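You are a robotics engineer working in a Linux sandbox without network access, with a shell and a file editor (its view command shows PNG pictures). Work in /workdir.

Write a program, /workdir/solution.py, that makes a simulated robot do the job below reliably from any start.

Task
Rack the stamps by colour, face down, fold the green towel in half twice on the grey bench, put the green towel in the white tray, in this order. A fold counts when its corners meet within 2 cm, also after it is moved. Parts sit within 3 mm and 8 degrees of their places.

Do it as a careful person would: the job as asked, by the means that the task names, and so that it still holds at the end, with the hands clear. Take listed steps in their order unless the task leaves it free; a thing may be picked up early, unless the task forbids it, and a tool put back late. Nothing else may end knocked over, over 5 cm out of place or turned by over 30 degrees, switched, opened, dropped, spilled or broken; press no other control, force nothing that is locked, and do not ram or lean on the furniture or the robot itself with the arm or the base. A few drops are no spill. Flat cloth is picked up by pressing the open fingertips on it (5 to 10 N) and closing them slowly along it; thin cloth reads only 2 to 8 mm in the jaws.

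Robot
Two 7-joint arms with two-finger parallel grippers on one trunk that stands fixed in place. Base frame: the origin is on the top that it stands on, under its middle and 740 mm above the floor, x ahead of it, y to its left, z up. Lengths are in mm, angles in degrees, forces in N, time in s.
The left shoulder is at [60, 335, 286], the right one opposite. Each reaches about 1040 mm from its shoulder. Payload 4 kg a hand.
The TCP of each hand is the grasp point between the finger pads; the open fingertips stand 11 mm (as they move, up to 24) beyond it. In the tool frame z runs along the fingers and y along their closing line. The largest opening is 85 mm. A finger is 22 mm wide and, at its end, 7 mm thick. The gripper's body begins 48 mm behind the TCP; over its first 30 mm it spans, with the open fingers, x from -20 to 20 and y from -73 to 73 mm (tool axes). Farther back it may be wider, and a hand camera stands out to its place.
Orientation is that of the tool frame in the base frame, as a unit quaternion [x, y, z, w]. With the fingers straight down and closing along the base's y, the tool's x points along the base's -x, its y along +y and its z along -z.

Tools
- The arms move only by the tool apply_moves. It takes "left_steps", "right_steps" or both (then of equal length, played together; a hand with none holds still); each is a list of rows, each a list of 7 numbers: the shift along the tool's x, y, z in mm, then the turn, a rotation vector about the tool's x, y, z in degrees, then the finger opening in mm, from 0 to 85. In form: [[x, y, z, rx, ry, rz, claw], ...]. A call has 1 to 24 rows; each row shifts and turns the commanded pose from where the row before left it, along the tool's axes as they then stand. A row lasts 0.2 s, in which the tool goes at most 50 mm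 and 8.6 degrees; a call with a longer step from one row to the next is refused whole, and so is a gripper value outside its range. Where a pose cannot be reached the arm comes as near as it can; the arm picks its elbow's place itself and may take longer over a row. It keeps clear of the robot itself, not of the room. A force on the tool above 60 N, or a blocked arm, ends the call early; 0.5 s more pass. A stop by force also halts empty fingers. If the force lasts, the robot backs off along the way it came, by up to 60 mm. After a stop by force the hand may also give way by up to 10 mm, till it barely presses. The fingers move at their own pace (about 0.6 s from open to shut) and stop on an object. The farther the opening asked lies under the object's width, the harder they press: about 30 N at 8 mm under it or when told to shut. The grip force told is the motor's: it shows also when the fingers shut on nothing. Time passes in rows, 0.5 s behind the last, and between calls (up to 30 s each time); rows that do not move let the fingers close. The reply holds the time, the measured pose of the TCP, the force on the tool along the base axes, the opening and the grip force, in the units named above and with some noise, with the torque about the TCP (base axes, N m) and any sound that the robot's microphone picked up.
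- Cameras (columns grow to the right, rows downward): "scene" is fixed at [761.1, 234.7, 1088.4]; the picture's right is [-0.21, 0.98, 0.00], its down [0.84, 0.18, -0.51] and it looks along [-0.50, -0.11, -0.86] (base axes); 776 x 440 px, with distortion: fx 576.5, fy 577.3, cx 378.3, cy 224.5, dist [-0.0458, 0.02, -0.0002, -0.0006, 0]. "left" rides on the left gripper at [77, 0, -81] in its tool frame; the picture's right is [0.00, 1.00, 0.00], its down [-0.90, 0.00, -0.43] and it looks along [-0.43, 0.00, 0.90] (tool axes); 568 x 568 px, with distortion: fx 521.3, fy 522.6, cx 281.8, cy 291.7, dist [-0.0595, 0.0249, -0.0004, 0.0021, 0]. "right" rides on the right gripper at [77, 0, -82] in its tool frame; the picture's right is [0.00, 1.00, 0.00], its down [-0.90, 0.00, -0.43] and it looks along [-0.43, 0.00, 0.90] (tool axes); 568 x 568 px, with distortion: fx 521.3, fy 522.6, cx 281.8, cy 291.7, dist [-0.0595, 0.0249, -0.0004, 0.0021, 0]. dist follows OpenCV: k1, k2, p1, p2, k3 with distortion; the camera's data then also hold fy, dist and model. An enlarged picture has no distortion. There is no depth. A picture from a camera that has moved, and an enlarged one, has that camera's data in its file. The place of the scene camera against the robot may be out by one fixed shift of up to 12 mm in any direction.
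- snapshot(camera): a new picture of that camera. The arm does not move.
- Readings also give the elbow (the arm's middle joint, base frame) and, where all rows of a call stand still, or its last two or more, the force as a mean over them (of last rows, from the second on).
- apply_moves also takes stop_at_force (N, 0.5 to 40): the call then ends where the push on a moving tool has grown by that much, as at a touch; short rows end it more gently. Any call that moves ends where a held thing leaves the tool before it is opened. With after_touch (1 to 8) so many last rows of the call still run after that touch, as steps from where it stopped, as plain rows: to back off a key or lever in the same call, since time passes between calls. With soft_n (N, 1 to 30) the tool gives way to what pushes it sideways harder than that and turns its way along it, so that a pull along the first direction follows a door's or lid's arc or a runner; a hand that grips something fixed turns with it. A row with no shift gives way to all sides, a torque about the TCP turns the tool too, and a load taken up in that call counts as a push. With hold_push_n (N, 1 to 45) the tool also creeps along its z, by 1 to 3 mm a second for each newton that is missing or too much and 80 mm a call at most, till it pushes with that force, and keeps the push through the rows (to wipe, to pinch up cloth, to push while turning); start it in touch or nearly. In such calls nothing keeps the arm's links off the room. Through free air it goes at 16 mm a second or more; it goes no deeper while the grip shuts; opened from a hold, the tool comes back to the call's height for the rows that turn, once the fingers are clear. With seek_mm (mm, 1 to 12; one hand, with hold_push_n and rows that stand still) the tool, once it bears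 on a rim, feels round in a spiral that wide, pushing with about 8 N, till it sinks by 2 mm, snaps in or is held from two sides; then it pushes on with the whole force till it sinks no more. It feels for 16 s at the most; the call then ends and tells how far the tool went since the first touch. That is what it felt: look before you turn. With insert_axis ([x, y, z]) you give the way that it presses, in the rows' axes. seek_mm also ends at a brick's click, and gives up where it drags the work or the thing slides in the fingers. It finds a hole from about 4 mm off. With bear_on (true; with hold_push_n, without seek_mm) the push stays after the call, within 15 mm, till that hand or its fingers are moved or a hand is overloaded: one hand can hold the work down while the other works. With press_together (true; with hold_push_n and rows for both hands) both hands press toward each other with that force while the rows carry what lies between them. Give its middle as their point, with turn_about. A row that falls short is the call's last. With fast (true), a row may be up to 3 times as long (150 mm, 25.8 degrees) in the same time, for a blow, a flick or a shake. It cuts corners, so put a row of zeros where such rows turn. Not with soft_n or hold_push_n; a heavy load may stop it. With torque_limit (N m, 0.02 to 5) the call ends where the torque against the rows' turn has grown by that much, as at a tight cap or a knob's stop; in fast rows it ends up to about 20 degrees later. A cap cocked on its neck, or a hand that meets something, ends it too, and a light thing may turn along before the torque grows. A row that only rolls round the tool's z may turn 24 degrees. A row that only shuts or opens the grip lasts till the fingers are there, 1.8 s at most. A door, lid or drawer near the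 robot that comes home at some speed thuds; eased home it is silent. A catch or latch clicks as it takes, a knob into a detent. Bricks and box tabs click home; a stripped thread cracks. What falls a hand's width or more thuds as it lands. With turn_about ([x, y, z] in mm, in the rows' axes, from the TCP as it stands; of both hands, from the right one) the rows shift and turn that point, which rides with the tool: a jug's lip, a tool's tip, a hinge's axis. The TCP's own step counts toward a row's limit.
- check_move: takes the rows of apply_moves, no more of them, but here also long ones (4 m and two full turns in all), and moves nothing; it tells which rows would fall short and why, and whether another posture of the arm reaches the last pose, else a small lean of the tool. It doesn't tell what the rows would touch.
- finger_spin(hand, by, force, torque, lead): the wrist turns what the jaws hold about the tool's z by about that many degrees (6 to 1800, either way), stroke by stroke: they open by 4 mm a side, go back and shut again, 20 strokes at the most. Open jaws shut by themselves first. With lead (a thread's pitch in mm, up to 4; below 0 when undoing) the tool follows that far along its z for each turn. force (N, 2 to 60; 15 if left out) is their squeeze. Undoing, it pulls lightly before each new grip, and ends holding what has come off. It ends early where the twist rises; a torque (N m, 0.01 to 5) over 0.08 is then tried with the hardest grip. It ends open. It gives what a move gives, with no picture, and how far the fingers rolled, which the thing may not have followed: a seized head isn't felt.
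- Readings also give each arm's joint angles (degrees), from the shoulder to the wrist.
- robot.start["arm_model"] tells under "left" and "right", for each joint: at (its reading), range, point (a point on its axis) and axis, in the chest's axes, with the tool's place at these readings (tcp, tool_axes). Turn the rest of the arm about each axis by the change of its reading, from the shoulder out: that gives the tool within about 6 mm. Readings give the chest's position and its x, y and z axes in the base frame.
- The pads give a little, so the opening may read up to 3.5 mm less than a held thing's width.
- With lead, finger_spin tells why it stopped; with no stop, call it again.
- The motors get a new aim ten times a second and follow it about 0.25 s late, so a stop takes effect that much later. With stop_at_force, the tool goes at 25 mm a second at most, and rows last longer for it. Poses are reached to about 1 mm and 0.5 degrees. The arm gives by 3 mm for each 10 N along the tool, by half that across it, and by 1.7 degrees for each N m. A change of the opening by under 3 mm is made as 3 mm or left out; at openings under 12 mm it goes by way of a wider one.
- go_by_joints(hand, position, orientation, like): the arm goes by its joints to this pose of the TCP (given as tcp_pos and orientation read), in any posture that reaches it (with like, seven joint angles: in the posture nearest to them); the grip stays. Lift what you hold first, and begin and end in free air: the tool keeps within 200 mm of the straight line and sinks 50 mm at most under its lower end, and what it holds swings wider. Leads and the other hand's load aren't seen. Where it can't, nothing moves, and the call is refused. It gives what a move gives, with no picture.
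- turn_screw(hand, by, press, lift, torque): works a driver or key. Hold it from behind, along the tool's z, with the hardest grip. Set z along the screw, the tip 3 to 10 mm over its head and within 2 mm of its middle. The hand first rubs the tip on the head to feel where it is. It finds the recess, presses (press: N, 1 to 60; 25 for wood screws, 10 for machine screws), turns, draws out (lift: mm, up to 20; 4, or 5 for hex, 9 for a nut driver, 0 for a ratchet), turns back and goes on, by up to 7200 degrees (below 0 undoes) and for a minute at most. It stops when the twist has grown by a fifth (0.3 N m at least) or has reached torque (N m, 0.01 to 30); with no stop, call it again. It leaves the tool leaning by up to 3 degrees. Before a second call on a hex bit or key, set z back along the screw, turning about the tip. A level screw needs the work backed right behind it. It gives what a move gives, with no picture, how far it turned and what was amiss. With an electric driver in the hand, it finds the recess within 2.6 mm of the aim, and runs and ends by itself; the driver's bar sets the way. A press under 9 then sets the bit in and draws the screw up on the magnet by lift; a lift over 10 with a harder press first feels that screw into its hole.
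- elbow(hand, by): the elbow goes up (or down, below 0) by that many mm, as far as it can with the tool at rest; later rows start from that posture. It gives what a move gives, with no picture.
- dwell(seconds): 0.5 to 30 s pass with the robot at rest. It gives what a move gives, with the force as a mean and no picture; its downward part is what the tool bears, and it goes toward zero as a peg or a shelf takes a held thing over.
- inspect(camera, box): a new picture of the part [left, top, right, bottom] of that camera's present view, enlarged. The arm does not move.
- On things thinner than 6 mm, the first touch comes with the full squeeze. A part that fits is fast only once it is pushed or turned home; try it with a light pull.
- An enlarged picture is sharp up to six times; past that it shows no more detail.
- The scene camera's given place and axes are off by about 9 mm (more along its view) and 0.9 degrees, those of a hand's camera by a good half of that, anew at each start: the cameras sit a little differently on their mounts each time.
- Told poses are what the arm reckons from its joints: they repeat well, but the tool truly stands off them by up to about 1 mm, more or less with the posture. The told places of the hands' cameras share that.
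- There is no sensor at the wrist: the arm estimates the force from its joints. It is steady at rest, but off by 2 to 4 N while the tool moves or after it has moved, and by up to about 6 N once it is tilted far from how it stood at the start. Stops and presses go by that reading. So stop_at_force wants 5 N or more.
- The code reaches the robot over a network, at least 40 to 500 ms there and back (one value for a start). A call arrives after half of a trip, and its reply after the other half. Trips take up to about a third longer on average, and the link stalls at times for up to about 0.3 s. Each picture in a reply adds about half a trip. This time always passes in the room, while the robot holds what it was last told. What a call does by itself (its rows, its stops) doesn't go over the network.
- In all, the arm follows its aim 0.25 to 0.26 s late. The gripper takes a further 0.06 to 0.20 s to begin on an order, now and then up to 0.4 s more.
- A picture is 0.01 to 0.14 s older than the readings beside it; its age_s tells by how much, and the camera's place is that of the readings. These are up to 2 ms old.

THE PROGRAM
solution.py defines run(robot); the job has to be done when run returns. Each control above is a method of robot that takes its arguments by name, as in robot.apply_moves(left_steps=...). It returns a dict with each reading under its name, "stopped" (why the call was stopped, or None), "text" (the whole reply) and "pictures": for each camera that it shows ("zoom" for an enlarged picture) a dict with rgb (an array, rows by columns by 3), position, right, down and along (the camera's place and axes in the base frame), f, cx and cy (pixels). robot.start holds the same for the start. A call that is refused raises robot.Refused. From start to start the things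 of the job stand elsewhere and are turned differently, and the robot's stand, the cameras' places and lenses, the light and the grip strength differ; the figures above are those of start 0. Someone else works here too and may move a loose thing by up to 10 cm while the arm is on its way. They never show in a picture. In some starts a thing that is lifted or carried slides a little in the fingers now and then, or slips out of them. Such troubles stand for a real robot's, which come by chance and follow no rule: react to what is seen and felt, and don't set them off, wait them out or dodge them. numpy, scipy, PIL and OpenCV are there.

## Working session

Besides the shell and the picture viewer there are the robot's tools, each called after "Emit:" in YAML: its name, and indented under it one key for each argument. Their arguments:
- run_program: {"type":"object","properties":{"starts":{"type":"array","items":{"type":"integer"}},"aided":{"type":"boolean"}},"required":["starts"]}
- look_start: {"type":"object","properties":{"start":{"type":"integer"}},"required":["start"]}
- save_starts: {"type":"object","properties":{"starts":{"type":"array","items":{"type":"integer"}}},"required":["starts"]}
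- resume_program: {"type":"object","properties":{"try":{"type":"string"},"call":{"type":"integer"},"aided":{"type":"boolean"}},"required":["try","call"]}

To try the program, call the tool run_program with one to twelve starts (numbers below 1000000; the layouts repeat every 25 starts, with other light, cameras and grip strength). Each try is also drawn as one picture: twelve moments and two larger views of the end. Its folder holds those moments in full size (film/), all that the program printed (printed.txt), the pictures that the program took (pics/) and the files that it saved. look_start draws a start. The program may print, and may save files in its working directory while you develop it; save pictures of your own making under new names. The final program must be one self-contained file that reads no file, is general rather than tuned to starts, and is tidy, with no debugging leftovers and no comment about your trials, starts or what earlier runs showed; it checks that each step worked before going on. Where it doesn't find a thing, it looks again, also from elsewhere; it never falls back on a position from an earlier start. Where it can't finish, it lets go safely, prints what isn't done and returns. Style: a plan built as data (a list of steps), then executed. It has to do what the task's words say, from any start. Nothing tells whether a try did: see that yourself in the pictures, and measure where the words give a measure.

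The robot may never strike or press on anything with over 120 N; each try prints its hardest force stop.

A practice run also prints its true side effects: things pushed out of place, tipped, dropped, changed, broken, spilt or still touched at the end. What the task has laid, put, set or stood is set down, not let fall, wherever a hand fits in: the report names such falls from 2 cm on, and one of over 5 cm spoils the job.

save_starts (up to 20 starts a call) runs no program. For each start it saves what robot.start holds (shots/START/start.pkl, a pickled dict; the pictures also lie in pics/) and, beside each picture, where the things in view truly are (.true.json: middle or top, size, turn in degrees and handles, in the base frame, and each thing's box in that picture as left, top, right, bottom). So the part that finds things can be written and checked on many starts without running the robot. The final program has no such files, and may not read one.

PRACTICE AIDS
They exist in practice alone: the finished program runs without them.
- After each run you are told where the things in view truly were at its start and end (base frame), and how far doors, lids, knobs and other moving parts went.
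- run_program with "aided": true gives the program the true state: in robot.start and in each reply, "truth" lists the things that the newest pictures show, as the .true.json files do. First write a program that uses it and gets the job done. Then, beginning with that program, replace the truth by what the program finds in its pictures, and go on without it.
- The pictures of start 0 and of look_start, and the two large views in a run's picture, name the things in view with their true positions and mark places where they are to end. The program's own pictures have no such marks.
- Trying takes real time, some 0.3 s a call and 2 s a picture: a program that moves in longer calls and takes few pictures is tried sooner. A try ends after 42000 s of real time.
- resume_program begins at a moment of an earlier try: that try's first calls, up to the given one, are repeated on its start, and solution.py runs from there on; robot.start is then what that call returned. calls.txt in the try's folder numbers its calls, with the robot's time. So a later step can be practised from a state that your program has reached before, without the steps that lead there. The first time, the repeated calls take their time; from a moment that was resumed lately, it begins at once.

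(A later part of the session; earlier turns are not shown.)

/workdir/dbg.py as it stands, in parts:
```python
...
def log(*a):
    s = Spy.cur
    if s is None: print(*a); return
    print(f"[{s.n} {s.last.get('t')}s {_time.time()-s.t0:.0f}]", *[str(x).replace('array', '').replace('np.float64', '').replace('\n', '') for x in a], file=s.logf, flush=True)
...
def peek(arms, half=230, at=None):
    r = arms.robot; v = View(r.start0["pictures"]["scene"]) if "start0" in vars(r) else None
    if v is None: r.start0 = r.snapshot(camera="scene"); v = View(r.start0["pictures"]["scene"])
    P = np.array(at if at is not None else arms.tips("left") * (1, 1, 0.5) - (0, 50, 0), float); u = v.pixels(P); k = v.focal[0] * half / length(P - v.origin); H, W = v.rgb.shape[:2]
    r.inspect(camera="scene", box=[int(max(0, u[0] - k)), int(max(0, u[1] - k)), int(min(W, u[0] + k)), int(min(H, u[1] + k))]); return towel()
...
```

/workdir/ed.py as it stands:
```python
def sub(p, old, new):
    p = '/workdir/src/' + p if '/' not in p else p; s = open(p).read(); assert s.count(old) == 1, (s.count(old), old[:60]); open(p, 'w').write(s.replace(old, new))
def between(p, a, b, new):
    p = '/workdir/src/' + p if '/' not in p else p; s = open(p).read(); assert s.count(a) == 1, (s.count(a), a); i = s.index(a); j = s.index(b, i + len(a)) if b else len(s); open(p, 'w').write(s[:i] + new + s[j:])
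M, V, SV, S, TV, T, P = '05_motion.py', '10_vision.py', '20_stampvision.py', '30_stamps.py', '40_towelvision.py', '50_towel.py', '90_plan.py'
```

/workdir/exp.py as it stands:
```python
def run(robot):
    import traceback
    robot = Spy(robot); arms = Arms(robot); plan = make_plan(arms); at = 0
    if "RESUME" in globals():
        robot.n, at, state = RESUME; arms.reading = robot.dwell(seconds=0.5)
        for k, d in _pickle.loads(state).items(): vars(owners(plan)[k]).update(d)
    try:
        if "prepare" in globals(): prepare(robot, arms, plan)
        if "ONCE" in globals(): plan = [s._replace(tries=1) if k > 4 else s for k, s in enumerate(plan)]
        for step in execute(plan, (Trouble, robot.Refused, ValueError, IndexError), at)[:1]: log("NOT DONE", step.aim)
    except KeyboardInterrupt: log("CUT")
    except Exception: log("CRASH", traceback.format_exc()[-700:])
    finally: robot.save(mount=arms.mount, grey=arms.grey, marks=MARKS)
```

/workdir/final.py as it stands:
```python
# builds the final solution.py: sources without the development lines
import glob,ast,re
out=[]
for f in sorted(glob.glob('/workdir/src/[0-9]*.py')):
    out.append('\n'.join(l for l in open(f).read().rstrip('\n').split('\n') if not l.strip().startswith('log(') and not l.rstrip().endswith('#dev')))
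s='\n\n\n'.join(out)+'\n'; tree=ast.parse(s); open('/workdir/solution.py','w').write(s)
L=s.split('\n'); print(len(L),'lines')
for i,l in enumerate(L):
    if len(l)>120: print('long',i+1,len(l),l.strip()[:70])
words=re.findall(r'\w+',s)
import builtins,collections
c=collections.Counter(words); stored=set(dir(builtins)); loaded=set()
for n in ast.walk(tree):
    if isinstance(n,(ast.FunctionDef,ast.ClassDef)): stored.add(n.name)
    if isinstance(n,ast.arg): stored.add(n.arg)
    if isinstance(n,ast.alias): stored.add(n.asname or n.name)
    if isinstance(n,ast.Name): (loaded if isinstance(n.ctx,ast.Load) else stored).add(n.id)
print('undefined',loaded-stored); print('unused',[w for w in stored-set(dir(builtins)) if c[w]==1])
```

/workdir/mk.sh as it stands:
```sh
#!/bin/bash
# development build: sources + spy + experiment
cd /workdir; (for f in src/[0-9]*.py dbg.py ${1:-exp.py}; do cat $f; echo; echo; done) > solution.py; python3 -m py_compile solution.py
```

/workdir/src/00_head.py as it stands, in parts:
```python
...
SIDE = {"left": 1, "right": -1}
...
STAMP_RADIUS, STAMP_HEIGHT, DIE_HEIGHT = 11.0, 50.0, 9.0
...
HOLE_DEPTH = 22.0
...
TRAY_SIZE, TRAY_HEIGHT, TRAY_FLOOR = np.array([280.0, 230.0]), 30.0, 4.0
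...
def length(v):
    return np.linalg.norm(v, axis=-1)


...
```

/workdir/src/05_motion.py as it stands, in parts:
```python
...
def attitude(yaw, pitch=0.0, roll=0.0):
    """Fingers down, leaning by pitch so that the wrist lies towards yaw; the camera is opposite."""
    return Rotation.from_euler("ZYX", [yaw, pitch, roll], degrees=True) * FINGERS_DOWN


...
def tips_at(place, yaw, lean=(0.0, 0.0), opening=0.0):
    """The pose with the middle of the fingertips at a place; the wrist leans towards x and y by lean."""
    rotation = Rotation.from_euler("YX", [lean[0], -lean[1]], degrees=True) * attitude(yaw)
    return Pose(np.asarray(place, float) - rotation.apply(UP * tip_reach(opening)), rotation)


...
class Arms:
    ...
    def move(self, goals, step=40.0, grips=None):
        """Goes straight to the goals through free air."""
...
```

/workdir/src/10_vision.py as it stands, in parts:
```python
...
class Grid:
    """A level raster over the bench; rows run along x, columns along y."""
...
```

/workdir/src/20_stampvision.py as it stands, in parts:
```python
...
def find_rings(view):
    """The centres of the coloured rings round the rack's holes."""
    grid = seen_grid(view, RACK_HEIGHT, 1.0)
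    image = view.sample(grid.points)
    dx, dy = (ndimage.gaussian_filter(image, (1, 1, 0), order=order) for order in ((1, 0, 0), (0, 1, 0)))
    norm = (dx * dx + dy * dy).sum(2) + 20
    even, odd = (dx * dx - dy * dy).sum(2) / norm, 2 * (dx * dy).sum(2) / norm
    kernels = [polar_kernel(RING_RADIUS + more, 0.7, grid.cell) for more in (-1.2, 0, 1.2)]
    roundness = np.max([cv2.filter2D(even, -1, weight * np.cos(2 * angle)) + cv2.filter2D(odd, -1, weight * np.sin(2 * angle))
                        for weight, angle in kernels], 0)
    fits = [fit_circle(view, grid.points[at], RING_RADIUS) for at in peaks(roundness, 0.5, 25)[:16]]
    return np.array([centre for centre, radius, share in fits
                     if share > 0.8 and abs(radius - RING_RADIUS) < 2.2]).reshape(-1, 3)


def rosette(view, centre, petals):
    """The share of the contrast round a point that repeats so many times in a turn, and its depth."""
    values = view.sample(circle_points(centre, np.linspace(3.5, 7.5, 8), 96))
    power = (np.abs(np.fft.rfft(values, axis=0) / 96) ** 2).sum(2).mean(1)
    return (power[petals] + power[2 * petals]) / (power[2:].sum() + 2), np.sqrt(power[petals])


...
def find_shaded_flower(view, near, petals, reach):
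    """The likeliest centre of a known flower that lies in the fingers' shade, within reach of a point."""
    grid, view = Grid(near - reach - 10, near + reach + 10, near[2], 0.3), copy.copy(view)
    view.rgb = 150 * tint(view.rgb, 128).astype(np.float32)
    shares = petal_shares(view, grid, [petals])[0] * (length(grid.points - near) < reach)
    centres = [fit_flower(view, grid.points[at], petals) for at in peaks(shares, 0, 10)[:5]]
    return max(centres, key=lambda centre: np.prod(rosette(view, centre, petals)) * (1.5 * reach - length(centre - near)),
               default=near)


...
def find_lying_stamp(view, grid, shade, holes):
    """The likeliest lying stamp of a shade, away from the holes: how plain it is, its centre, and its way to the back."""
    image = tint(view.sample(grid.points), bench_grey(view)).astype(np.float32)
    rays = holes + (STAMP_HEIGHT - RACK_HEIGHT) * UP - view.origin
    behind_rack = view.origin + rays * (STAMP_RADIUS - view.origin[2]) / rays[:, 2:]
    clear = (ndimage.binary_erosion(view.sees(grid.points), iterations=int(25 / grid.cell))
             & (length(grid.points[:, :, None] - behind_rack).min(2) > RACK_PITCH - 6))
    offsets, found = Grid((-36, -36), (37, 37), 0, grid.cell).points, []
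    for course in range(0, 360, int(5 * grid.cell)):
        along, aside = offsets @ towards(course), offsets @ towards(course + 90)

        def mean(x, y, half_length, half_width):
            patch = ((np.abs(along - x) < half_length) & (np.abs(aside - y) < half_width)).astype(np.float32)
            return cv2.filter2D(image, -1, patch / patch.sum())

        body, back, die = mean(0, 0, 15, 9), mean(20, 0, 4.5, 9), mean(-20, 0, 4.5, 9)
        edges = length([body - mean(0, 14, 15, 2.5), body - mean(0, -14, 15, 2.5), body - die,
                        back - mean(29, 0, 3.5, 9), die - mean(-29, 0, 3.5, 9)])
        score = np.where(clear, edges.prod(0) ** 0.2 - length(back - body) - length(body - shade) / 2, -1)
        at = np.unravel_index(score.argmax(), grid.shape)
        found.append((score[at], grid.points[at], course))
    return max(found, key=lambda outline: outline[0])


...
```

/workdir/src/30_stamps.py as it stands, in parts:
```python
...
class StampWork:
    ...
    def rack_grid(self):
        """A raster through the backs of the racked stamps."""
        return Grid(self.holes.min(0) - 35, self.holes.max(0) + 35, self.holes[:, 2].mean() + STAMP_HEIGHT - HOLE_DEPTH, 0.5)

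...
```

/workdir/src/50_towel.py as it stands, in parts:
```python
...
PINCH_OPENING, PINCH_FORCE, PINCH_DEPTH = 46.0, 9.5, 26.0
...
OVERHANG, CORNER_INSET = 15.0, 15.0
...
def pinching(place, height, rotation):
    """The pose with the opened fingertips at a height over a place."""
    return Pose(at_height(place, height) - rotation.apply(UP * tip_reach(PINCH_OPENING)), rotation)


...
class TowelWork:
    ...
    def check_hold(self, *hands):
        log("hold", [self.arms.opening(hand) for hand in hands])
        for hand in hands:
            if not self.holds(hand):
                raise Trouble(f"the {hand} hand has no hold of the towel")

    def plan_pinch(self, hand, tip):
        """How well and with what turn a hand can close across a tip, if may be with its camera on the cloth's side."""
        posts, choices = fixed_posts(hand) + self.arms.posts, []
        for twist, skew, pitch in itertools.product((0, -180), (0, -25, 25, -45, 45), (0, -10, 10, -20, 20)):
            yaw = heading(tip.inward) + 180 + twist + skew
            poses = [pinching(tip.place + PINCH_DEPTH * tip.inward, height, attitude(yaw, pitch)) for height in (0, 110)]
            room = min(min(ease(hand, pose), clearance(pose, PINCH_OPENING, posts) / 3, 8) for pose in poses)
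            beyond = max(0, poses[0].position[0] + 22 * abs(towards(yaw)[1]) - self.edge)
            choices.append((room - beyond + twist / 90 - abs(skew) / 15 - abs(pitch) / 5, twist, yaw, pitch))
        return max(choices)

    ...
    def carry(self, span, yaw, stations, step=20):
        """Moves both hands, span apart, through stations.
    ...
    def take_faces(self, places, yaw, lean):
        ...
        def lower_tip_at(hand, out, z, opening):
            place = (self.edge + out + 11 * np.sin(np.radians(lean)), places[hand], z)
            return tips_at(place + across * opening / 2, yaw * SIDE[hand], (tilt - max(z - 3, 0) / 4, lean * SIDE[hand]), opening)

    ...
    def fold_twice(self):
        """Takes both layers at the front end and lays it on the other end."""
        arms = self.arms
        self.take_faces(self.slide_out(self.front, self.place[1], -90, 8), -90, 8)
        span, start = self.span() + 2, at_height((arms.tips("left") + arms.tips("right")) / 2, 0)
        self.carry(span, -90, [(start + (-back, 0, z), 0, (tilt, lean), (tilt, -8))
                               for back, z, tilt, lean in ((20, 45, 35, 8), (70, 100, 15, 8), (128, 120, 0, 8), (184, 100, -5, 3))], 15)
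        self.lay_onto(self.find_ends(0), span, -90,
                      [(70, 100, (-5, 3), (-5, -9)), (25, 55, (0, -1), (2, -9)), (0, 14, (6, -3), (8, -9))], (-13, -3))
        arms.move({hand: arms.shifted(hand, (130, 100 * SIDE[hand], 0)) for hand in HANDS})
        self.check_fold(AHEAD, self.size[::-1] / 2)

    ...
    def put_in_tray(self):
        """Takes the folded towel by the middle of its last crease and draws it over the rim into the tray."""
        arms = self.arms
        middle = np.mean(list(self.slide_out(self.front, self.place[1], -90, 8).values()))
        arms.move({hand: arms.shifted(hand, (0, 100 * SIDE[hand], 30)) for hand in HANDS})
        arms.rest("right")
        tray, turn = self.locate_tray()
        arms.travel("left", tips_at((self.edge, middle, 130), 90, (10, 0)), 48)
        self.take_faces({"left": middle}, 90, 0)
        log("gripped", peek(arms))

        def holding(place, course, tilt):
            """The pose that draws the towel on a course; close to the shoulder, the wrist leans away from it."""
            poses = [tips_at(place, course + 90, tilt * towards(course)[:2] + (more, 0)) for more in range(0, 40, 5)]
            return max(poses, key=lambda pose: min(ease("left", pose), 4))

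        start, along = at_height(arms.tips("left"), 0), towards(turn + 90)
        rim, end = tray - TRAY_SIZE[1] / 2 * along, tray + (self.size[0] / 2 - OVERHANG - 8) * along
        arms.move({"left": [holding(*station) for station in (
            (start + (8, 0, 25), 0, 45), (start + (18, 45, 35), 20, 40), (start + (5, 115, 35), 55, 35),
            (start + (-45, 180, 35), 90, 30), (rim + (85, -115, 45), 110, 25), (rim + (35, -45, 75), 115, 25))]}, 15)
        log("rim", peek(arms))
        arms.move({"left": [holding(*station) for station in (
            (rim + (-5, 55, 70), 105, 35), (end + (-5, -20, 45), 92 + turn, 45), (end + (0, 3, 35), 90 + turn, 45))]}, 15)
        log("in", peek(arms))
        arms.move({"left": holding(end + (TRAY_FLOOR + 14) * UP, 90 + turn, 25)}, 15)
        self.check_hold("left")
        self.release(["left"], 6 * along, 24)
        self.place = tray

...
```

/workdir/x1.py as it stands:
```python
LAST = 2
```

```bash
cd /workdir; cat runs/044*/log.txt | grep -v "\[stop\]\|sight\|aim\|ease\|elbow" | sed -E "s/'name': '[a-z ]*', //; s/'size': [^]]*\], //; s/, 'foot.*//" | cut -c1-170 | head -50
```

```text
[293 442.9s 1] STEP 2 check the rack
[304 461.3s 14] TROUBLE check the rack not in the rack: black stamp, green stamp, white stamp
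[325 504.0s 61] lying black stamp 0.3224682935904731 [ 375. -113.   11.] 160 {'centre': [374.0, -119.0, 11.0], 'yaw': -110.0, 'tilt': 90
[335 533.3s 82] put down [-0.42 -0.61 -0.35] [44.72 -0.25  0.04]
[359 580.9s 131] lying black stamp 0.31865089138290975 [ 305. -114.   11.] 50 {'centre': [306.0, -114.0, 11.0], 'yaw': 135.0, 'tilt': 90
[368 605.0s 150] put down [ 0.29 -1.03 -0.51] [-172.65   -6.64   41.76]
[392 655.2s 205] lying green stamp 0.3742922188071879 [273. -21.  11.] 45 {'centre': [274.0, -21.0, 11.0], 'yaw': -46.0, 'tilt': 90
[401 678.7s 224] put down [-0.33 -0.56 -0.16] [45.28 -0.21 -0.09]
[424 724.9s 276] lying green stamp 0.3632161161813343 [ 345. -271.   11.] 45 {'centre': [347.0, -271.0, 11.0], 'yaw': -44.0, 'tilt': 90
[433 747.7s 295] put down [ 0.03 -1.93 -0.52] [ 36.81  28.35 -32.48]
[456 796.0s 347] lying white stamp 0.31711359475645773 [ 299. -283.   11.] 90 {'centre': [299.0, -283.0, 11.0], 'yaw': -178.0, 'tilt': 90
[465 819.0s 364] put down [-0.43 -0.19 -0.  ] [44.59 -0.11  0.11]
[488 863.3s 411] lying white stamp 0.31054686486509153 [ 387. -194.   11.] 45 {'centre': [388.0, -194.0, 11.0], 'yaw': 135.0, 'tilt': 90
[497 887.5s 430] put down [-0.27  0.26 -0.4 ] [-11.22 -10.07 -40.88]
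[499 890.4s 432] STEP 1 rack the stamps by colour, face down
[518 926.1s 467] survey {'green': (6, 4), 'purple': (8, 4), 'blue': (7, 2), 'yellow': (5, 2), 'orange': (4, 2), 'pink': (9, 3), 'white': (10, 4), 'black': (11, 4), 'red':
[518 926.1s 467] == black stamp
[518 926.1s 468] grip (63.925, 0, 135, 150)
[527 943.2s 479] gripped 21.7 [ 0.03 -0.38 54.03] [-1.21  0.88]
[538 959.2s 494] down [  0.04  -0.09 -21.69]
[540 961.9s 495] == white stamp
[540 961.9s 495] grip ((62.55229083567462), 0, 135, 135)
[549 973.3s 503] gripped 22.0 [-0.25  0.52 52.93] [-0.93  0.11]
[565 993.8s 520] down [ -0.51   0.06 -21.84]
[567 996.8s 522] == green stamp
[567 996.8s 522] grip ((61.33552076289823), -10, 135, 150)
[576 1007.4s 530] gripped 21.7 [ 7.31  0.29 54.29] [-0.15  2.81]
[585 1022.1s 543] down [  0.41   0.22 -22.12]
[587 1024.7s 545] STEP 2 check the rack
[590 1028.9s 549] STEP 3 find the bench's front edge
[590 1028.9s 549] CUT
```

```bash
cd /workdir && python3 - <<'EOF'
exec(open('ed.py').read())
sub(SV, '''    roundness = np.max([cv2.filter2D(even, -1, weight * np.cos(2 * angle)) + cv2.filter2D(odd, -1, weight * np.sin(2 * angle))
                        for weight, angle in kernels], 0)''', '''    roundness = np.max([cv2.filter2D(even, -1, weight * np.cos(2 * angle))
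                        + cv2.filter2D(odd, -1, weight * np.sin(2 * angle)) for weight, angle in kernels], 0)''')
sub(SV, '''    return max(centres, key=lambda centre: np.prod(rosette(view, centre, petals)) * (1.5 * reach - length(centre - near)),
               default=near)''', '''    return max(centres, default=near,
               key=lambda centre: np.prod(rosette(view, centre, petals)) * (1.5 * reach - length(centre - near)))''')
sub(SV, "how plain it is, its centre, and its way to the back.", "how plain it is, its centre, and its course.")
sub(S, '''        return Grid(self.holes.min(0) - 35, self.holes.max(0) + 35, self.holes[:, 2].mean() + STAMP_HEIGHT - HOLE_DEPTH, 0.5)''', '''        level = self.holes[:, 2].mean() + STAMP_HEIGHT - HOLE_DEPTH
        return Grid(self.holes.min(0) - 35, self.holes.max(0) + 35, level, 0.5)''')
sub(T, "poses = [pinching(tip.place + PINCH_DEPTH * tip.inward, height, attitude(yaw, pitch)) for height in (0, 110)]", "poses = [pinching(tip.place + PINCH_DEPTH * tip.inward, z, attitude(yaw, pitch)) for z in (0, 110)]")
sub(T, '''            return tips_at(place + across * opening / 2, yaw * SIDE[hand], (tilt - max(z - 3, 0) / 4, lean * SIDE[hand]), opening)''', '''            leans = (tilt - max(z - 3, 0) / 4, lean * SIDE[hand])
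            return tips_at(place + across * opening / 2, yaw * SIDE[hand], leans, opening)''')
sub(T, '''        self.carry(span, -90, [(start + (-back, 0, z), 0, (tilt, lean), (tilt, -8))
                               for back, z, tilt, lean in ((20, 45, 35, 8), (70, 100, 15, 8), (128, 120, 0, 8), (184, 100, -5, 3))], 15)''', '''        arc = ((-20, 45, 35, 8), (-70, 100, 15, 8), (-128, 120, 0, 8), (-184, 100, -5, 3))
        self.carry(span, -90, [(start + (x, 0, z), 0, (tilt, lean), (tilt, -8)) for x, z, tilt, lean in arc], 15)''')
between(T, '''        arms.move({"left": [holding(*station) for station in (
            (start + (8, 0, 25)''', '''        self.check_hold("left")''', '''        way = [(start + (8, 0, 25), 0, 45), (start + (18, 45, 35), 20, 40),
               (start + (5, 115, 35), 55, 35), (start + (-45, 180, 35), 90, 30),
               (rim + (85, -115, 45), 110, 25), (rim + (35, -45, 75), 115, 25), (rim + (-5, 55, 70), 105, 35),
               (end + (-5, -20, 45), 92 + turn, 45), (end + (0, 3, 35), 90 + turn, 45),
               (end + (0, 0, TRAY_FLOOR + 14), 90 + turn, 25)]
        arms.move({"left": [holding(*station) for station in way]}, 15)
''')
sub(T, '''        log("gripped", peek(arms))\n''', '')
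sub(T, "tray + (self.size[0] / 2 - OVERHANG - 8) * along", "tray + (self.size[0] / 4 - OVERHANG - 8) * along")
EOF
python3 final.py; grep -n "self.size" src/50_towel.py | cut -c1-150; echo "CYCLES = 8" > x1.py; ./mk.sh "x1.py exp.py"
```

```text
1579 lines
undefined {'trouble', 'further'}
unused []
34:        self.size = np.array([TOWEL_WIDTH, TOWEL_LENGTH])
338:        self.size = np.array([1, TOWEL_LENGTH / TOWEL_WIDTH]) * length(corners["left"] - corners["right"])
373:        x, y = self.edge - 3 - self.size[0] / 2, self.arms.tips("left")[1] - span / 2
386:            if abs(length(hem) - self.size[0]) < 10 and abs(heading(hem)) < 7:
391:        self.check_fold(-LEFT, self.size / (1, 2))
403:        self.check_fold(AHEAD, self.size[::-1] / 2)
433:        rim, end = tray - TRAY_SIZE[1] / 2 * along, tray + (self.size[0] / 4 - OVERHANG - 8) * along
451:        if not shape.is_folded(towards(turn + 90), self.size[::-1] / 2):
```

Emit:
run_program:
  starts: [149,150,151,157,159,161,163,166,167,168,170,173]
  aided: true

```text
start 149: the program ran to its end; ended at 1103 s after 614 calls; force stops 0; side effects: none; picture: runs/045_start149/film.png
truly, at the start (base frame, mm): red clay stamp middle [366.0, -119.0, 25.0], turned 41.0 degrees; orange clay stamp middle [272.0, -146.0, 25.0], turned 2.0 degrees; yellow clay stamp middle [309.0, -306.0, 25.0], turned -81.0 degrees; green clay stamp middle [302.0, -3.0, 25.0], turned 46.0 degrees; blue clay stamp middle [300.0, -52.0, 25.0], turned -25.0 degrees; purple clay stamp middle [295.0, -198.0, 25.0], turned 75.0 degrees; pink clay stamp middle [418.0, -270.0, 25.0], turned -2.0 degrees; white clay stamp middle [274.0, -262.0, 25.0], turned 127.0 degrees; black clay stamp middle [377.0,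 13.0, 25.0], turned 84.0 degrees; green towel middle [166.0, 172.0, 19.0], its own corners [[289.0, 213.0, 3.0], [189.0, 203.0, 1.0], [58.0, 254.0, 13.0], [126.0, 107.0, 1.0]], 24% lying open; towel tray top [250.0, 510.0, 4.0], turned 90.0 degrees
truly, at the end (base frame, mm): red clay stamp middle [96.0, -214.0, 33.0], turned 161.0 degrees; orange clay stamp middle [96.0, -170.0, 33.0], turned 2.0 degrees; yellow clay stamp middle [97.0, -126.0, 33.0], turned -81.0 degrees; green clay stamp middle [140.0, -213.0, 33.0], turned 46.0 degrees; blue clay stamp middle [141.0, -169.0, 33.0], turned -25.0 degrees; purple clay stamp middle [141.0, -125.0, 33.0], turned 75.0 degrees; pink clay stamp middle [184.0, -213.0, 33.0], turned -92.0 degrees; white clay stamp middle [184.0, -169.0, 33.0], turned 127.0 degrees; black clay stamp middle [184.0, -125.0, 33.0], turned -6.0 degrees; green towel middle [248.0, 513.0, 9.0], its own corners [[160.0, 432.0, 15.0], [164.0, 434.0, 8.0], [153.0, 441.0, 5.0], [179.0, 459.0, 26.0]], 27% lying open; grey bench top [100.0, 150.0, 0.0], turned 90.0 degrees; towel tray top [250.0, 510.0, 4.0], turned 90.0 degrees; white tray middle [250.0, 510.0, 15.0], turned 90.0 degrees
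take the towel's flat side: the towel does not lie flat
take the towel's flat side: the towel does not lie flat

start 150: the program ran to its end; ended at 914 s after 487 calls; force stops 0; side effects: none; picture: runs/045_start150/film.png
truly, at the start (base frame, mm): red clay stamp middle [395.0, -86.0, 25.0], turned 113.0 degrees; orange clay stamp middle [279.0, -161.0, 25.0], turned 35.0 degrees; yellow clay stamp middle [425.0, -265.0, 25.0], turned 19.0 degrees; green clay stamp middle [268.0, -88.0, 25.0], turned 104.0 degrees; blue clay stamp middle [289.0, -46.0, 25.0], turned -169.0 degrees; purple clay stamp middle [270.0, -237.0, 25.0], turned -82.0 degrees; pink clay stamp middle [353.0, -228.0, 25.0], turned -128.0 degrees; white clay stamp middle [188.0, -277.0, 25.0], turned -42.0 degrees; black clay stamp middle [217.0, 8.0, 25.0], turned 40.0 degrees; green towel middle [178.0, 152.0, 19.0], its own corners [[239.0, 262.0, 1.0], [172.0, 189.0, 1.0], [37.0, 133.0, 14.0], [115.0, 54.0, 1.0]], 22% lying open; grey bench top [100.0, 150.0, 0.0], turned 90.0 degrees; towel tray top [250.0, 510.0, 4.0], turned 90.0 degrees
truly, at the end (base frame, mm): red clay stamp middle [96.0, -215.0, 33.0], turned 158.0 degrees; orange clay stamp middle [96.0, -171.0, 33.0], turned 36.0 degrees; yellow clay stamp middle [96.0, -126.0, 33.0], turned -86.0 degrees; green clay stamp middle [140.0, -214.0, 33.0], turned 134.0 degrees; blue clay stamp middle [139.0, -170.0, 33.0], turned -169.0 degrees; purple clay stamp middle [140.0, -126.0, 33.0], turned -82.0 degrees; pink clay stamp middle [184.0, -214.0, 33.0], turned -127.0 degrees; white clay stamp middle [184.0, -171.0, 33.0], turned -42.0 degrees; black clay stamp middle [184.0, -126.0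, 33.0], turned 34.0 degrees; green towel middle [248.0, 513.0, 8.0], its own corners [[164.0, 439.0, 5.0], [158.0, 446.0, 12.0], [157.0, 432.0, 8.0], [159.0, 435.0, 6.0]], 27% lying open; grey bench top [100.0, 150.0, 0.0], turned 90.0 degrees; towel tray top [250.0, 510.0, 4.0], turned 90.0 degrees; white tray middle [250.0, 510.0, 15.0], turned 90.0 degrees

start 151: the program ran to its end; ended at 846 s after 480 calls; force stops 0; side effects: none; picture: runs/045_start151/film.png
truly, at the start (base frame, mm): red clay stamp middle [403.0, -48.0, 25.0], turned 134.0 degrees; orange clay stamp middle [259.0, -208.0, 25.0], turned 92.0 degrees; yellow clay stamp middle [366.0, 11.0, 25.0], turned 42.0 degrees; green clay stamp middle [241.0, -1.0, 25.0], turned 2.0 degrees; blue clay stamp middle [218.0, -195.0, 25.0], turned 61.0 degrees; purple clay stamp middle [209.0, -254.0, 25.0], turned -117.0 degrees; pink clay stamp middle [372.0, -186.0, 25.0], turned 98.0 degrees; white clay stamp middle [261.0, -287.0, 25.0], turned -95.0 degrees; black clay stamp middle [304.0, -25.0, 25.0], turned -47.0 degrees; green towel middle [219.0, 165.0, 16.0], its own corners [[335.0, 195.0, 1.0], [240.0, 190.0, 1.0], [84.0, 241.0, 1.0], [115.0, 91.0, 1.0]], 25% lying open; towel tray top [250.0, 510.0, 4.0], turned 90.0 degrees; white tray middle [250.0, 510.0, 15.0], turned 90.0 degrees
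truly, at the end (base frame, mm): red clay stamp middle [97.0, -214.0, 33.0], turned 89.0 degrees; orange clay stamp middle [97.0, -170.0, 33.0], turned 107.0 degrees; yellow clay stamp middle [96.0, -127.0, 33.0], turned 43.0 degrees; green clay stamp middle [140.0, -214.0, 33.0], turned 121.0 degrees; blue clay stamp middle [140.0, -169.0, 33.0], turned 61.0 degrees; purple clay stamp middle [140.0, -125.0, 33.0], turned -132.0 degrees; pink clay stamp middle [184.0, -214.0, 33.0], turned 99.0 degrees; white clay stamp middle [184.0, -170.0, 33.0], turned -80.0 degrees; black clay stamp middle [184.0, -126.0, 33.0], turned -137.0 degrees; green towel middle [250.0, 518.0, 9.0], its own corners [[152.0, 458.0, 6.0], [158.0, 443.0, 10.0], [160.0, 444.0, 8.0], [155.0, 455.0, 7.0]], 27% lying open; grey bench top [100.0, 150.0, 0.0], turned 90.0 degrees; towel tray top [250.0, 510.0, 4.0], turned 90.0 degrees; white tray middle [250.0, 510.0, 15.0], turned 90.0 degrees

start 157: the program ran to its end; ended at 1393 s after 702 calls; force stops 0; side effects: none; picture: runs/045_start157/film.png
truly, at the start (base frame, mm): red clay stamp middle [385.0, -158.0, 25.0], turned -11.0 degrees; orange clay stamp middle [305.0, -275.0, 25.0], turned 25.0 degrees; yellow clay stamp middle [352.0, -202.0, 25.0], turned 179.0 degrees; green clay stamp middle [277.0, 1.0, 25.0], turned -112.0 degrees; blue clay stamp middle [264.0, -126.0, 25.0], turned -81.0 degrees; purple clay stamp middle [222.0, -287.0, 25.0], turned 157.0 degrees; pink clay stamp middle [432.0, -317.0, 25.0], turned 180.0 degrees; white clay stamp middle [364.0, -313.0, 25.0], turned -45.0 degrees; black clay stamp middle [399.0, -104.0, 25.0], turned 91.0 degrees; green towel middle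 [218.0, 164.0, 20.0], its own corners [[330.0, 208.0, 1.0], [238.0, 188.0, 1.0], [93.0, 228.0, 1.0], [229.0, 60.0, 1.0]], 25% lying open; grey bench top [100.0, 150.0, 0.0], turned 90.0 degrees; towel tray top [250.0, 510.0, 4.0], turned 90.0 degrees
truly, at the end (base frame, mm): red clay stamp middle [96.0, -213.0, 33.0], turned -26.0 degrees; orange clay stamp middle [96.0, -170.0, 33.0], turned 40.0 degrees; yellow clay stamp middle [97.0, -126.0, 33.0], turned 179.0 degrees; green clay stamp middle [141.0, -214.0, 33.0], turned -7.0 degrees; blue clay stamp middle [140.0, -171.0, 33.0], turned -81.0 degrees; purple clay stamp middle [140.0, -126.0, 33.0], turned 142.0 degrees; pink clay stamp middle [185.0, -214.0, 33.0], turned 60.0 degrees; white clay stamp middle [184.0, -170.0, 33.0], turned -30.0 degrees; black clay stamp middle [184.0, -126.0, 33.0], turned 91.0 degrees; green towel middle [256.0, 507.0, 8.0], its own corners [[173.0, 423.0, 16.0], [171.0, 422.0, 12.0], [174.0, 423.0, 9.0], [170.0, 443.0, 11.0]], 27% lying open; grey bench top [100.0, 150.0, 0.0], turned 90.0 degrees; towel tray top [250.0, 510.0, 4.0], turned 90.0 degrees; white tray middle [250.0, 510.0, 15.0], turned 90.0 degrees
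take the towel's flat side: the towel does not lie flat
take the towel's flat side: the towel does not lie flat

start 159: the program ran to its end; ended at 836 s after 530 calls; force stops 0; side effects: none; picture: runs/045_start159/film.png
truly, at the start (base frame, mm): red clay stamp middle [332.0, 25.0, 25.0], turned 160.0 degrees; orange clay stamp middle [249.0, -235.0, 25.0], turned -136.0 degrees; yellow clay stamp middle [356.0, -112.0, 25.0], turned -110.0 degrees; green clay stamp middle [219.0, -13.0, 25.0], turned 124.0 degrees; blue clay stamp middle [248.0, -94.0, 25.0], turned 84.0 degrees; purple clay stamp middle [294.0, -176.0, 25.0], turned -26.0 degrees; pink clay stamp middle [411.0, -188.0, 25.0], turned 112.0 degrees; white clay stamp middle [240.0, -182.0, 25.0], turned 115.0 degrees; black clay stamp middle [361.0, 83.0, 25.0], turned 168.0 degrees; green towel middle [166.0, 168.0, 19.0], its own corners [[277.0, 230.0, 1.0], [161.0, 210.0, 2.0], [15.0, 207.0, 1.0], [135.0, 27.0, 1.0]], 35% lying open; grey bench top [100.0, 150.0, 0.0], turned 90.0 degrees; towel tray top [250.0, 510.0, 4.0], turned 90.0 degrees; white tray middle [250.0, 510.0, 15.0], turned 90.0 degrees
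truly, at the end (base frame, mm): red clay stamp middle [96.0, -214.0, 33.0], turned 101.0 degrees; orange clay stamp middle [96.0, -170.0, 33.0], turned -136.0 degrees; yellow clay stamp middle [96.0, -126.0, 33.0], turned -110.0 degrees; green clay stamp middle [141.0, -214.0, 33.0], turned -131.0 degrees; blue clay stamp middle [140.0, -169.0, 33.0], turned 99.0 degrees; purple clay stamp middle [140.0, -126.0, 33.0], turned -42.0 degrees; pink clay stamp middle [184.0, -214.0, 33.0], turned 111.0 degrees; white clay stamp middle [184.0, -170.0, 33.0], turned 115.0 degrees; black clay stamp middle [184.0, -126.0, 33.0], turned -102.0 degrees; green towel middle [252.0, 513.0, 11.0], its own corners [[173.0, 431.0, 5.0], [173.0, 447.0, 14.0], [174.0, 427.0, 12.0], [176.0, 430.0, 6.0]], 25% lying open; grey bench top [100.0, 150.0, 0.0], turned 90.0 degrees; towel tray top [250.0, 510.0, 4.0], turned 90.0 degrees; white tray middle [250.0, 510.0, 15.0], turned 90.0 degrees
check the towel in the tray: the towel's corners no longer meet
check the towel in the tray: the towel's corners no longer meet

start 161: the program ran to its end; ended at 1665 s after 943 calls; force stops 0; side effects: none; picture: runs/045_start161/film.png
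truly, at the start (base frame, mm): red clay stamp middle [379.0, 22.0, 25.0], turned 39.0 degrees; orange clay stamp middle [219.0, -219.0, 25.0], turned 178.0 degrees; yellow clay stamp middle [418.0, -142.0, 25.0], turned 92.0 degrees; green clay stamp middle [225.0, 56.0, 25.0], turned 176.0 degrees; blue clay stamp middle [243.0, -175.0, 25.0], turned 122.0 degrees; purple clay stamp middle [286.0, -94.0, 25.0], turned 87.0 degrees; pink clay stamp middle [306.0, -178.0, 25.0], turned -109.0 degrees; white clay stamp middle [226.0, -129.0, 25.0], turned -160.0 degrees; black clay stamp middle [272.0, -17.0, 25.0], turned 20.0 degrees; green towel middle [122.0, 140.0, 19.0], its own corners [[227.0, 203.0, 1.0], [135.0, 174.0, 1.0], [-5.0, 187.0, 1.0], [126.0, 10.0, 1.0]], 28% lying open; grey bench top [100.0, 150.0, 0.0], turned 90.0 degrees; towel tray top [250.0, 510.0, 4.0], turned 90.0 degrees
truly, at the end (base frame, mm): red clay stamp middle [96.0, -214.0, 33.0], turned -21.0 degrees; orange clay stamp middle [95.0, -170.0, 33.0], turned 163.0 degrees; yellow clay stamp middle [96.0, -126.0, 33.0], turned 91.0 degrees; green clay stamp middle [139.0, -214.0, 33.0], turned -169.0 degrees; blue clay stamp middle [139.0, -170.0, 33.0], turned 137.0 degrees; purple clay stamp middle [140.0, -125.0, 33.0], turned 72.0 degrees; pink clay stamp middle [184.0, -214.0, 33.0], turned -124.0 degrees; white clay stamp middle [184.0, -170.0, 33.0], turned -161.0 degrees; black clay stamp middle [184.0, -126.0, 33.0], turned 20.0 degrees; green towel middle [238.0, 61.0, 13.0], its own corners [[276.0, -64.0, 11.0], [292.0, 190.0, 5.0], [364.0, 162.0, 1.0], [208.0, -72.0, 4.0]], 33% lying open; grey bench top [100.0, 150.0, 0.0], turned 90.0 degrees; towel tray top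 [250.0, 510.0, 4.0], turned 90.0 degrees; white tray middle [250.0, 510.0, 15.0], turned 90.0 degrees
take the towel's flat side: the towel does not lie flat
take the opposite corner: stopped in row 17 (right hand): the held thing left the tool; the commanded pose is now the measured one
fold the towel in half: the towel's corners do not meet
take the towel's flat side: the towel does not lie flat
take the towel's flat side: the towel does not lie flat
spread the towel: stopped in row 16 (right hand): the held thing left the tool; the commanded pose is now the measured one
take the opposite corner: stopped in row 24 (right hand): the held thing left the tool; the commanded pose is now the measured one
take the towel's flat side: the towel does not lie flat

start 163: the program ran to its end; ended at 907 s after 523 calls; force stops 0; side effects: none; picture: runs/045_start163/film.png
truly, at the start (base frame, mm): red clay stamp middle [337.0, -38.0, 25.0], turned -29.0 degrees; orange clay stamp middle [75.0, -256.0, 25.0], turned -54.0 degrees; yellow clay stamp middle [268.0, -307.0, 25.0], turned 21.0 degrees; green clay stamp middle [229.0, -112.0, 25.0], turned -45.0 degrees; blue clay stamp middle [226.0, -226.0, 25.0], turned 64.0 degrees; purple clay stamp middle [323.0, -157.0, 25.0], turned 66.0 degrees; pink clay stamp middle [367.0, -250.0, 25.0], turned 57.0 degrees; white clay stamp middle [240.0, -163.0, 25.0], turned 125.0 degrees; black clay stamp middle [240.0, 18.0, 25.0], turned -5.0 degrees; green towel middle [179.0, 123.0, 20.0], its own corners [[291.0, 185.0, 1.0], [193.0, 156.0, 1.0], [12.0, 123.0, 1.0], [120.0, 16.0, 1.0]], 27% lying open; grey bench top [100.0, 150.0, 0.0], turned 90.0 degrees; towel tray top [250.0, 510.0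, 4.0], turned 90.0 degrees; white tray middle [250.0, 510.0, 15.0], turned 90.0 degrees
truly, at the end (base frame, mm): red clay stamp middle [96.0, -213.0, 33.0], turned -73.0 degrees; orange clay stamp middle [97.0, -170.0, 33.0], turned 81.0 degrees; yellow clay stamp middle [96.0, -125.0, 33.0], turned 20.0 degrees; green clay stamp middle [141.0, -214.0, 33.0], turned 59.0 degrees; blue clay stamp middle [140.0, -169.0, 33.0], turned 78.0 degrees; purple clay stamp middle [141.0, -126.0, 33.0], turned 51.0 degrees; pink clay stamp middle [185.0, -214.0, 33.0], turned 56.0 degrees; white clay stamp middle [185.0, -170.0, 33.0], turned 125.0 degrees; black clay stamp middle [184.0, -125.0, 33.0], turned -5.0 degrees; green towel middle [252.0, 512.0, 8.0], its own corners [[159.0, 443.0, 5.0], [158.0, 446.0, 12.0], [161.0, 437.0, 16.0], [165.0, 438.0, 6.0]], 26% lying open; grey bench top [100.0, 150.0, 0.0], turned 90.0 degrees; towel tray top [250.0, 510.0, 4.0], turned 90.0 degrees; white tray middle [250.0, 510.0, 15.0], turned 90.0 degrees

start 166: the program ran to its end; ended at 974 s after 496 calls; force stops 0; side effects: none; picture: runs/045_start166/film.png
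truly, at the start (base frame, mm): red clay stamp middle [316.0, -28.0, 25.0], turned -74.0 degrees; orange clay stamp middle [303.0, -355.0, 25.0], turned -172.0 degrees; yellow clay stamp middle [405.0, -93.0, 25.0], turned 117.0 degrees; green clay stamp middle [223.0, -42.0, 25.0], turned -82.0 degrees; blue clay stamp middle [276.0, -136.0, 25.0], turned -15.0 degrees; purple clay stamp middle [378.0, -177.0, 25.0], turned 110.0 degrees; pink clay stamp middle [343.0, -308.0, 25.0], turned -135.0 degrees; white clay stamp middle [191.0, -300.0, 25.0], turned 89.0 degrees; black clay stamp middle [317.0, -101.0, 25.0], turned -81.0 degrees; green towel middle [175.0, 174.0, 21.0], its own corners [[259.0, 277.0, 1.0], [177.0, 217.0, 1.0], [30.0, 185.0, 12.0], [186.0, 86.0, 1.0]], 25% lying open; towel tray top [250.0, 510.0, 4.0], turned 90.0 degrees; white tray middle [250.0, 510.0, 15.0], turned 90.0 degrees
truly, at the end (base frame, mm): red clay stamp middle [95.0, -214.0, 33.0], turned 1.0 degrees; orange clay stamp middle [95.0, -170.0, 33.0], turned -172.0 degrees; yellow clay stamp middle [97.0, -126.0, 33.0], turned 117.0 degrees; green clay stamp middle [140.0, -214.0, 33.0], turned 38.0 degrees; blue clay stamp middle [140.0, -171.0, 33.0], turned -1.0 degrees; purple clay stamp middle [140.0, -127.0, 33.0], turned 110.0 degrees; pink clay stamp middle [184.0, -215.0, 33.0], turned 135.0 degrees; white clay stamp middle [184.0, -170.0, 33.0], turned 90.0 degrees; black clay stamp middle [183.0, -126.0, 33.0], turned -95.0 degrees; green towel middle [246.0, 511.0, 8.0], its own corners [[155.0, 436.0, 13.0], [155.0, 434.0, 12.0], [156.0, 438.0, 5.0], [156.0, 440.0, 14.0]], 26% lying open; grey bench top [100.0, 150.0, 0.0], turned 90.0 degrees; towel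 tray top [250.0, 510.0, 4.0], turned 90.0 degrees; white tray middle [250.0, 510.0, 15.0], turned 90.0 degrees

start 167: the program ran to its end; ended at 897 s after 488 calls; force stops 0; side effects: none; picture: runs/045_start167/film.png
truly, at the start (base frame, mm): red clay stamp middle [338.0, -52.0, 25.0], turned 16.0 degrees; orange clay stamp middle [176.0, -295.0, 25.0], turned -108.0 degrees; yellow clay stamp middle [336.0, -246.0, 25.0], turned 160.0 degrees; green clay stamp middle [222.0, 15.0, 25.0], turned 88.0 degrees; blue clay stamp middle [381.0, -101.0, 25.0], turned 72.0 degrees; purple clay stamp middle [220.0, -213.0, 25.0], turned 91.0 degrees; pink clay stamp middle [402.0, -274.0, 25.0], turned 95.0 degrees; white clay stamp middle [310.0, -374.0, 25.0], turned -58.0 degrees; black clay stamp middle [282.0, -140.0, 25.0], turned 61.0 degrees; green towel middle [209.0, 184.0, 18.0], its own corners [[318.0, 251.0, 1.0], [208.0, 225.0, 1.0], [61.0, 228.0, 9.0], [128.0, 68.0, 1.0]], 28% lying open; grey bench top [100.0, 150.0, 0.0], turned 90.0 degrees; towel tray top [250.0, 510.0, 4.0], turned 90.0 degrees; white tray middle [250.0, 510.0, 15.0], turned 90.0 degrees
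truly, at the end (base frame, mm): red clay stamp middle [95.0, -215.0, 33.0], turned -29.0 degrees; orange clay stamp middle [97.0, -171.0, 33.0], turned -109.0 degrees; yellow clay stamp middle [95.0, -126.0, 33.0], turned 160.0 degrees; green clay stamp middle [139.0, -214.0, 33.0], turned 103.0 degrees; blue clay stamp middle [141.0, -170.0, 33.0], turned 72.0 degrees; purple clay stamp middle [140.0, -126.0, 33.0], turned 91.0 degrees; pink clay stamp middle [183.0, -214.0, 33.0], turned 4.0 degrees; white clay stamp middle [184.0, -170.0, 33.0], turned -162.0 degrees; black clay stamp middle [183.0, -126.0, 33.0], turned 76.0 degrees; green towel middle [250.0, 514.0, 8.0], its own corners [[159.0, 443.0, 5.0], [167.0, 449.0, 31.0], [158.0, 440.0, 24.0], [185.0, 463.0, 11.0]], 27% lying open; grey bench top [100.0, 150.0, 0.0], turned 90.0 degrees; towel tray top [250.0, 510.0, 4.0], turned 90.0 degrees; white tray middle [250.0, 510.0, 15.0], turned 90.0 degrees

start 168: the program ran to its end; ended at 952 s after 580 calls; force stops 0; side effects: none; picture: runs/045_start168/film.png
truly, at the start (base frame, mm): red clay stamp middle [265.0, -38.0, 25.0], turned -86.0 degrees; orange clay stamp middle [240.0, -220.0, 25.0], turned 74.0 degrees; yellow clay stamp middle [371.0, -77.0, 25.0], turned -107.0 degrees; green clay stamp middle [179.0, -42.0, 25.0], turned -139.0 degrees; blue clay stamp middle [220.0, -168.0, 25.0], turned -106.0 degrees; purple clay stamp middle [335.0, -133.0, 25.0], turned 101.0 degrees; pink clay stamp middle [292.0, -298.0, 25.0], turned 121.0 degrees; white clay stamp middle [196.0, -345.0, 25.0], turned -14.0 degrees; black clay stamp middle [274.0, -137.0, 25.0], turned -11.0 degrees; green towel middle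 [160.0, 160.0, 19.0], its own corners [[250.0, 249.0, 1.0], [161.0, 201.0, 1.0], [11.0, 178.0, 1.0], [166.0, 1.0, 1.0]], 30% lying open; grey bench top [100.0, 150.0, 0.0], turned 90.0 degrees; towel tray top [250.0, 510.0, 4.0], turned 90.0 degrees
truly, at the end (base frame, mm): red clay stamp middle [96.0, -215.0, 33.0], turned -130.0 degrees; orange clay stamp middle [96.0, -169.0, 33.0], turned 89.0 degrees; yellow clay stamp middle [96.0, -126.0, 33.0], turned -107.0 degrees; green clay stamp middle [140.0, -214.0, 33.0], turned -34.0 degrees; blue clay stamp middle [140.0, -171.0, 33.0], turned -106.0 degrees; purple clay stamp middle [140.0, -126.0, 33.0], turned 101.0 degrees; pink clay stamp middle [184.0, -214.0, 33.0], turned 121.0 degrees; white clay stamp middle [185.0, -170.0, 33.0], turned -74.0 degrees; black clay stamp middle [184.0, -125.0, 33.0], turned -11.0 degrees; green towel middle [253.0, 516.0, 8.0], its own corners [[157.0, 448.0, 15.0], [172.0, 440.0, 5.0], [168.0, 439.0, 6.0], [159.0, 439.0, 6.0]], 26% lying open; grey bench top [100.0, 150.0, 0.0], turned 90.0 degrees; towel tray top [250.0, 510.0, 4.0], turned 90.0 degrees; white tray middle [250.0, 510.0, 15.0], turned 90.0 degrees
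take the towel's flat side: the towel does not lie flat

start 170: the program ran to its end; ended at 878 s after 501 calls; force stops 0; side effects: none; picture: runs/045_start170/film.png
truly, at the start (base frame, mm): red clay stamp middle [404.0, -58.0, 25.0], turned 62.0 degrees; orange clay stamp middle [213.0, -247.0, 25.0], turned -27.0 degrees; yellow clay stamp middle [397.0, -170.0, 25.0], turned -81.0 degrees; green clay stamp middle [222.0, -106.0, 25.0], turned 131.0 degrees; blue clay stamp middle [225.0, -151.0, 25.0], turned -137.0 degrees; purple clay stamp middle [298.0, -206.0, 25.0], turned -80.0 degrees; pink clay stamp middle [375.0, -363.0, 25.0], turned 106.0 degrees; white clay stamp middle [385.0, -254.0, 25.0], turned 150.0 degrees; black clay stamp middle [352.0, -133.0, 25.0], turned 149.0 degrees; green towel middle [186.0, 153.0, 19.0], its own corners [[283.0, 218.0, 1.0], [162.0, 209.0, 1.0], [57.0, 199.0, 1.0], [165.0, -4.0, 1.0]], 30% lying open; towel tray top [250.0, 510.0, 4.0], turned 90.0 degrees
truly, at the end (base frame, mm): red clay stamp middle [96.0, -215.0, 33.0], turned 17.0 degrees; orange clay stamp middle [96.0, -170.0, 33.0], turned -11.0 degrees; yellow clay stamp middle [96.0, -127.0, 33.0], turned -81.0 degrees; green clay stamp middle [140.0, -214.0, 33.0], turned -127.0 degrees; blue clay stamp middle [140.0, -169.0, 33.0], turned -137.0 degrees; purple clay stamp middle [140.0, -127.0, 33.0], turned -94.0 degrees; pink clay stamp middle [185.0, -214.0, 33.0], turned -15.0 degrees; white clay stamp middle [184.0, -170.0, 33.0], turned 90.0 degrees; black clay stamp middle [184.0, -125.0, 33.0], turned 164.0 degrees; green towel middle [251.0, 516.0, 8.0], its own corners [[160.0, 439.0, 11.0],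 [161.0, 442.0, 9.0], [158.0, 445.0, 5.0], [158.0, 445.0, 12.0]], 26% lying open; grey bench top [100.0, 150.0, 0.0], turned 90.0 degrees; towel tray top [250.0, 510.0, 4.0], turned 90.0 degrees; white tray middle [250.0, 510.0, 15.0], turned 90.0 degrees

start 173: the program ran to its end; ended at 988 s after 496 calls; force stops 0; side effects: none; picture: runs/045_start173/film.png
truly, at the start (base frame, mm): red clay stamp middle [351.0, -158.0, 25.0], turned -69.0 degrees; orange clay stamp middle [220.0, -210.0, 25.0], turned 61.0 degrees; yellow clay stamp middle [417.0, -212.0, 25.0], turned -64.0 degrees; green clay stamp middle [269.0, -57.0, 25.0], turned 89.0 degrees; blue clay stamp middle [220.0, -122.0, 25.0], turned -149.0 degrees; purple clay stamp middle [190.0, -291.0, 25.0], turned -124.0 degrees; pink clay stamp middle [390.0, -310.0, 25.0], turned 10.0 degrees; white clay stamp middle [227.0, -375.0, 25.0], turned -78.0 degrees; black clay stamp middle [371.0, -51.0, 25.0], turned -7.0 degrees; green towel middle [124.0, 187.0, 24.0], its own corners [[227.0, 241.0, 1.0], [111.0, 231.0, 2.0], [23.0, 242.0, 10.0], [91.0, 47.0, 1.0]], 26% lying open; towel tray top [250.0, 510.0, 4.0], turned 90.0 degrees
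truly, at the end (base frame, mm): red clay stamp middle [96.0, -214.0, 33.0], turned -99.0 degrees; orange clay stamp middle [96.0, -170.0, 33.0], turned 61.0 degrees; yellow clay stamp middle [97.0, -126.0, 33.0], turned -64.0 degrees; green clay stamp middle [140.0, -214.0, 33.0], turned -151.0 degrees; blue clay stamp middle [141.0, -170.0, 33.0], turned -132.0 degrees; purple clay stamp middle [140.0, -126.0, 33.0], turned -156.0 degrees; pink clay stamp middle [184.0, -214.0, 33.0], turned -95.0 degrees; white clay stamp middle [183.0, -170.0, 33.0], turned 178.0 degrees; black clay stamp middle [185.0, -126.0, 33.0], turned -97.0 degrees; green towel middle [248.0, 512.0, 8.0], its own corners [[151.0, 441.0, 11.0], [155.0, 439.0, 10.0], [156.0, 442.0, 5.0], [169.0, 462.0, 10.0]], 27% lying open; grey bench top [100.0, 150.0, 0.0], turned 90.0 degrees; towel tray top [250.0, 510.0, 4.0], turned 90.0 degrees; white tray middle [250.0, 510.0, 15.0], turned 90.0 degrees
take the towel by a short side: stopped in row 6 (left hand): the held thing left the tool; the commanded pose is now the measured one
```

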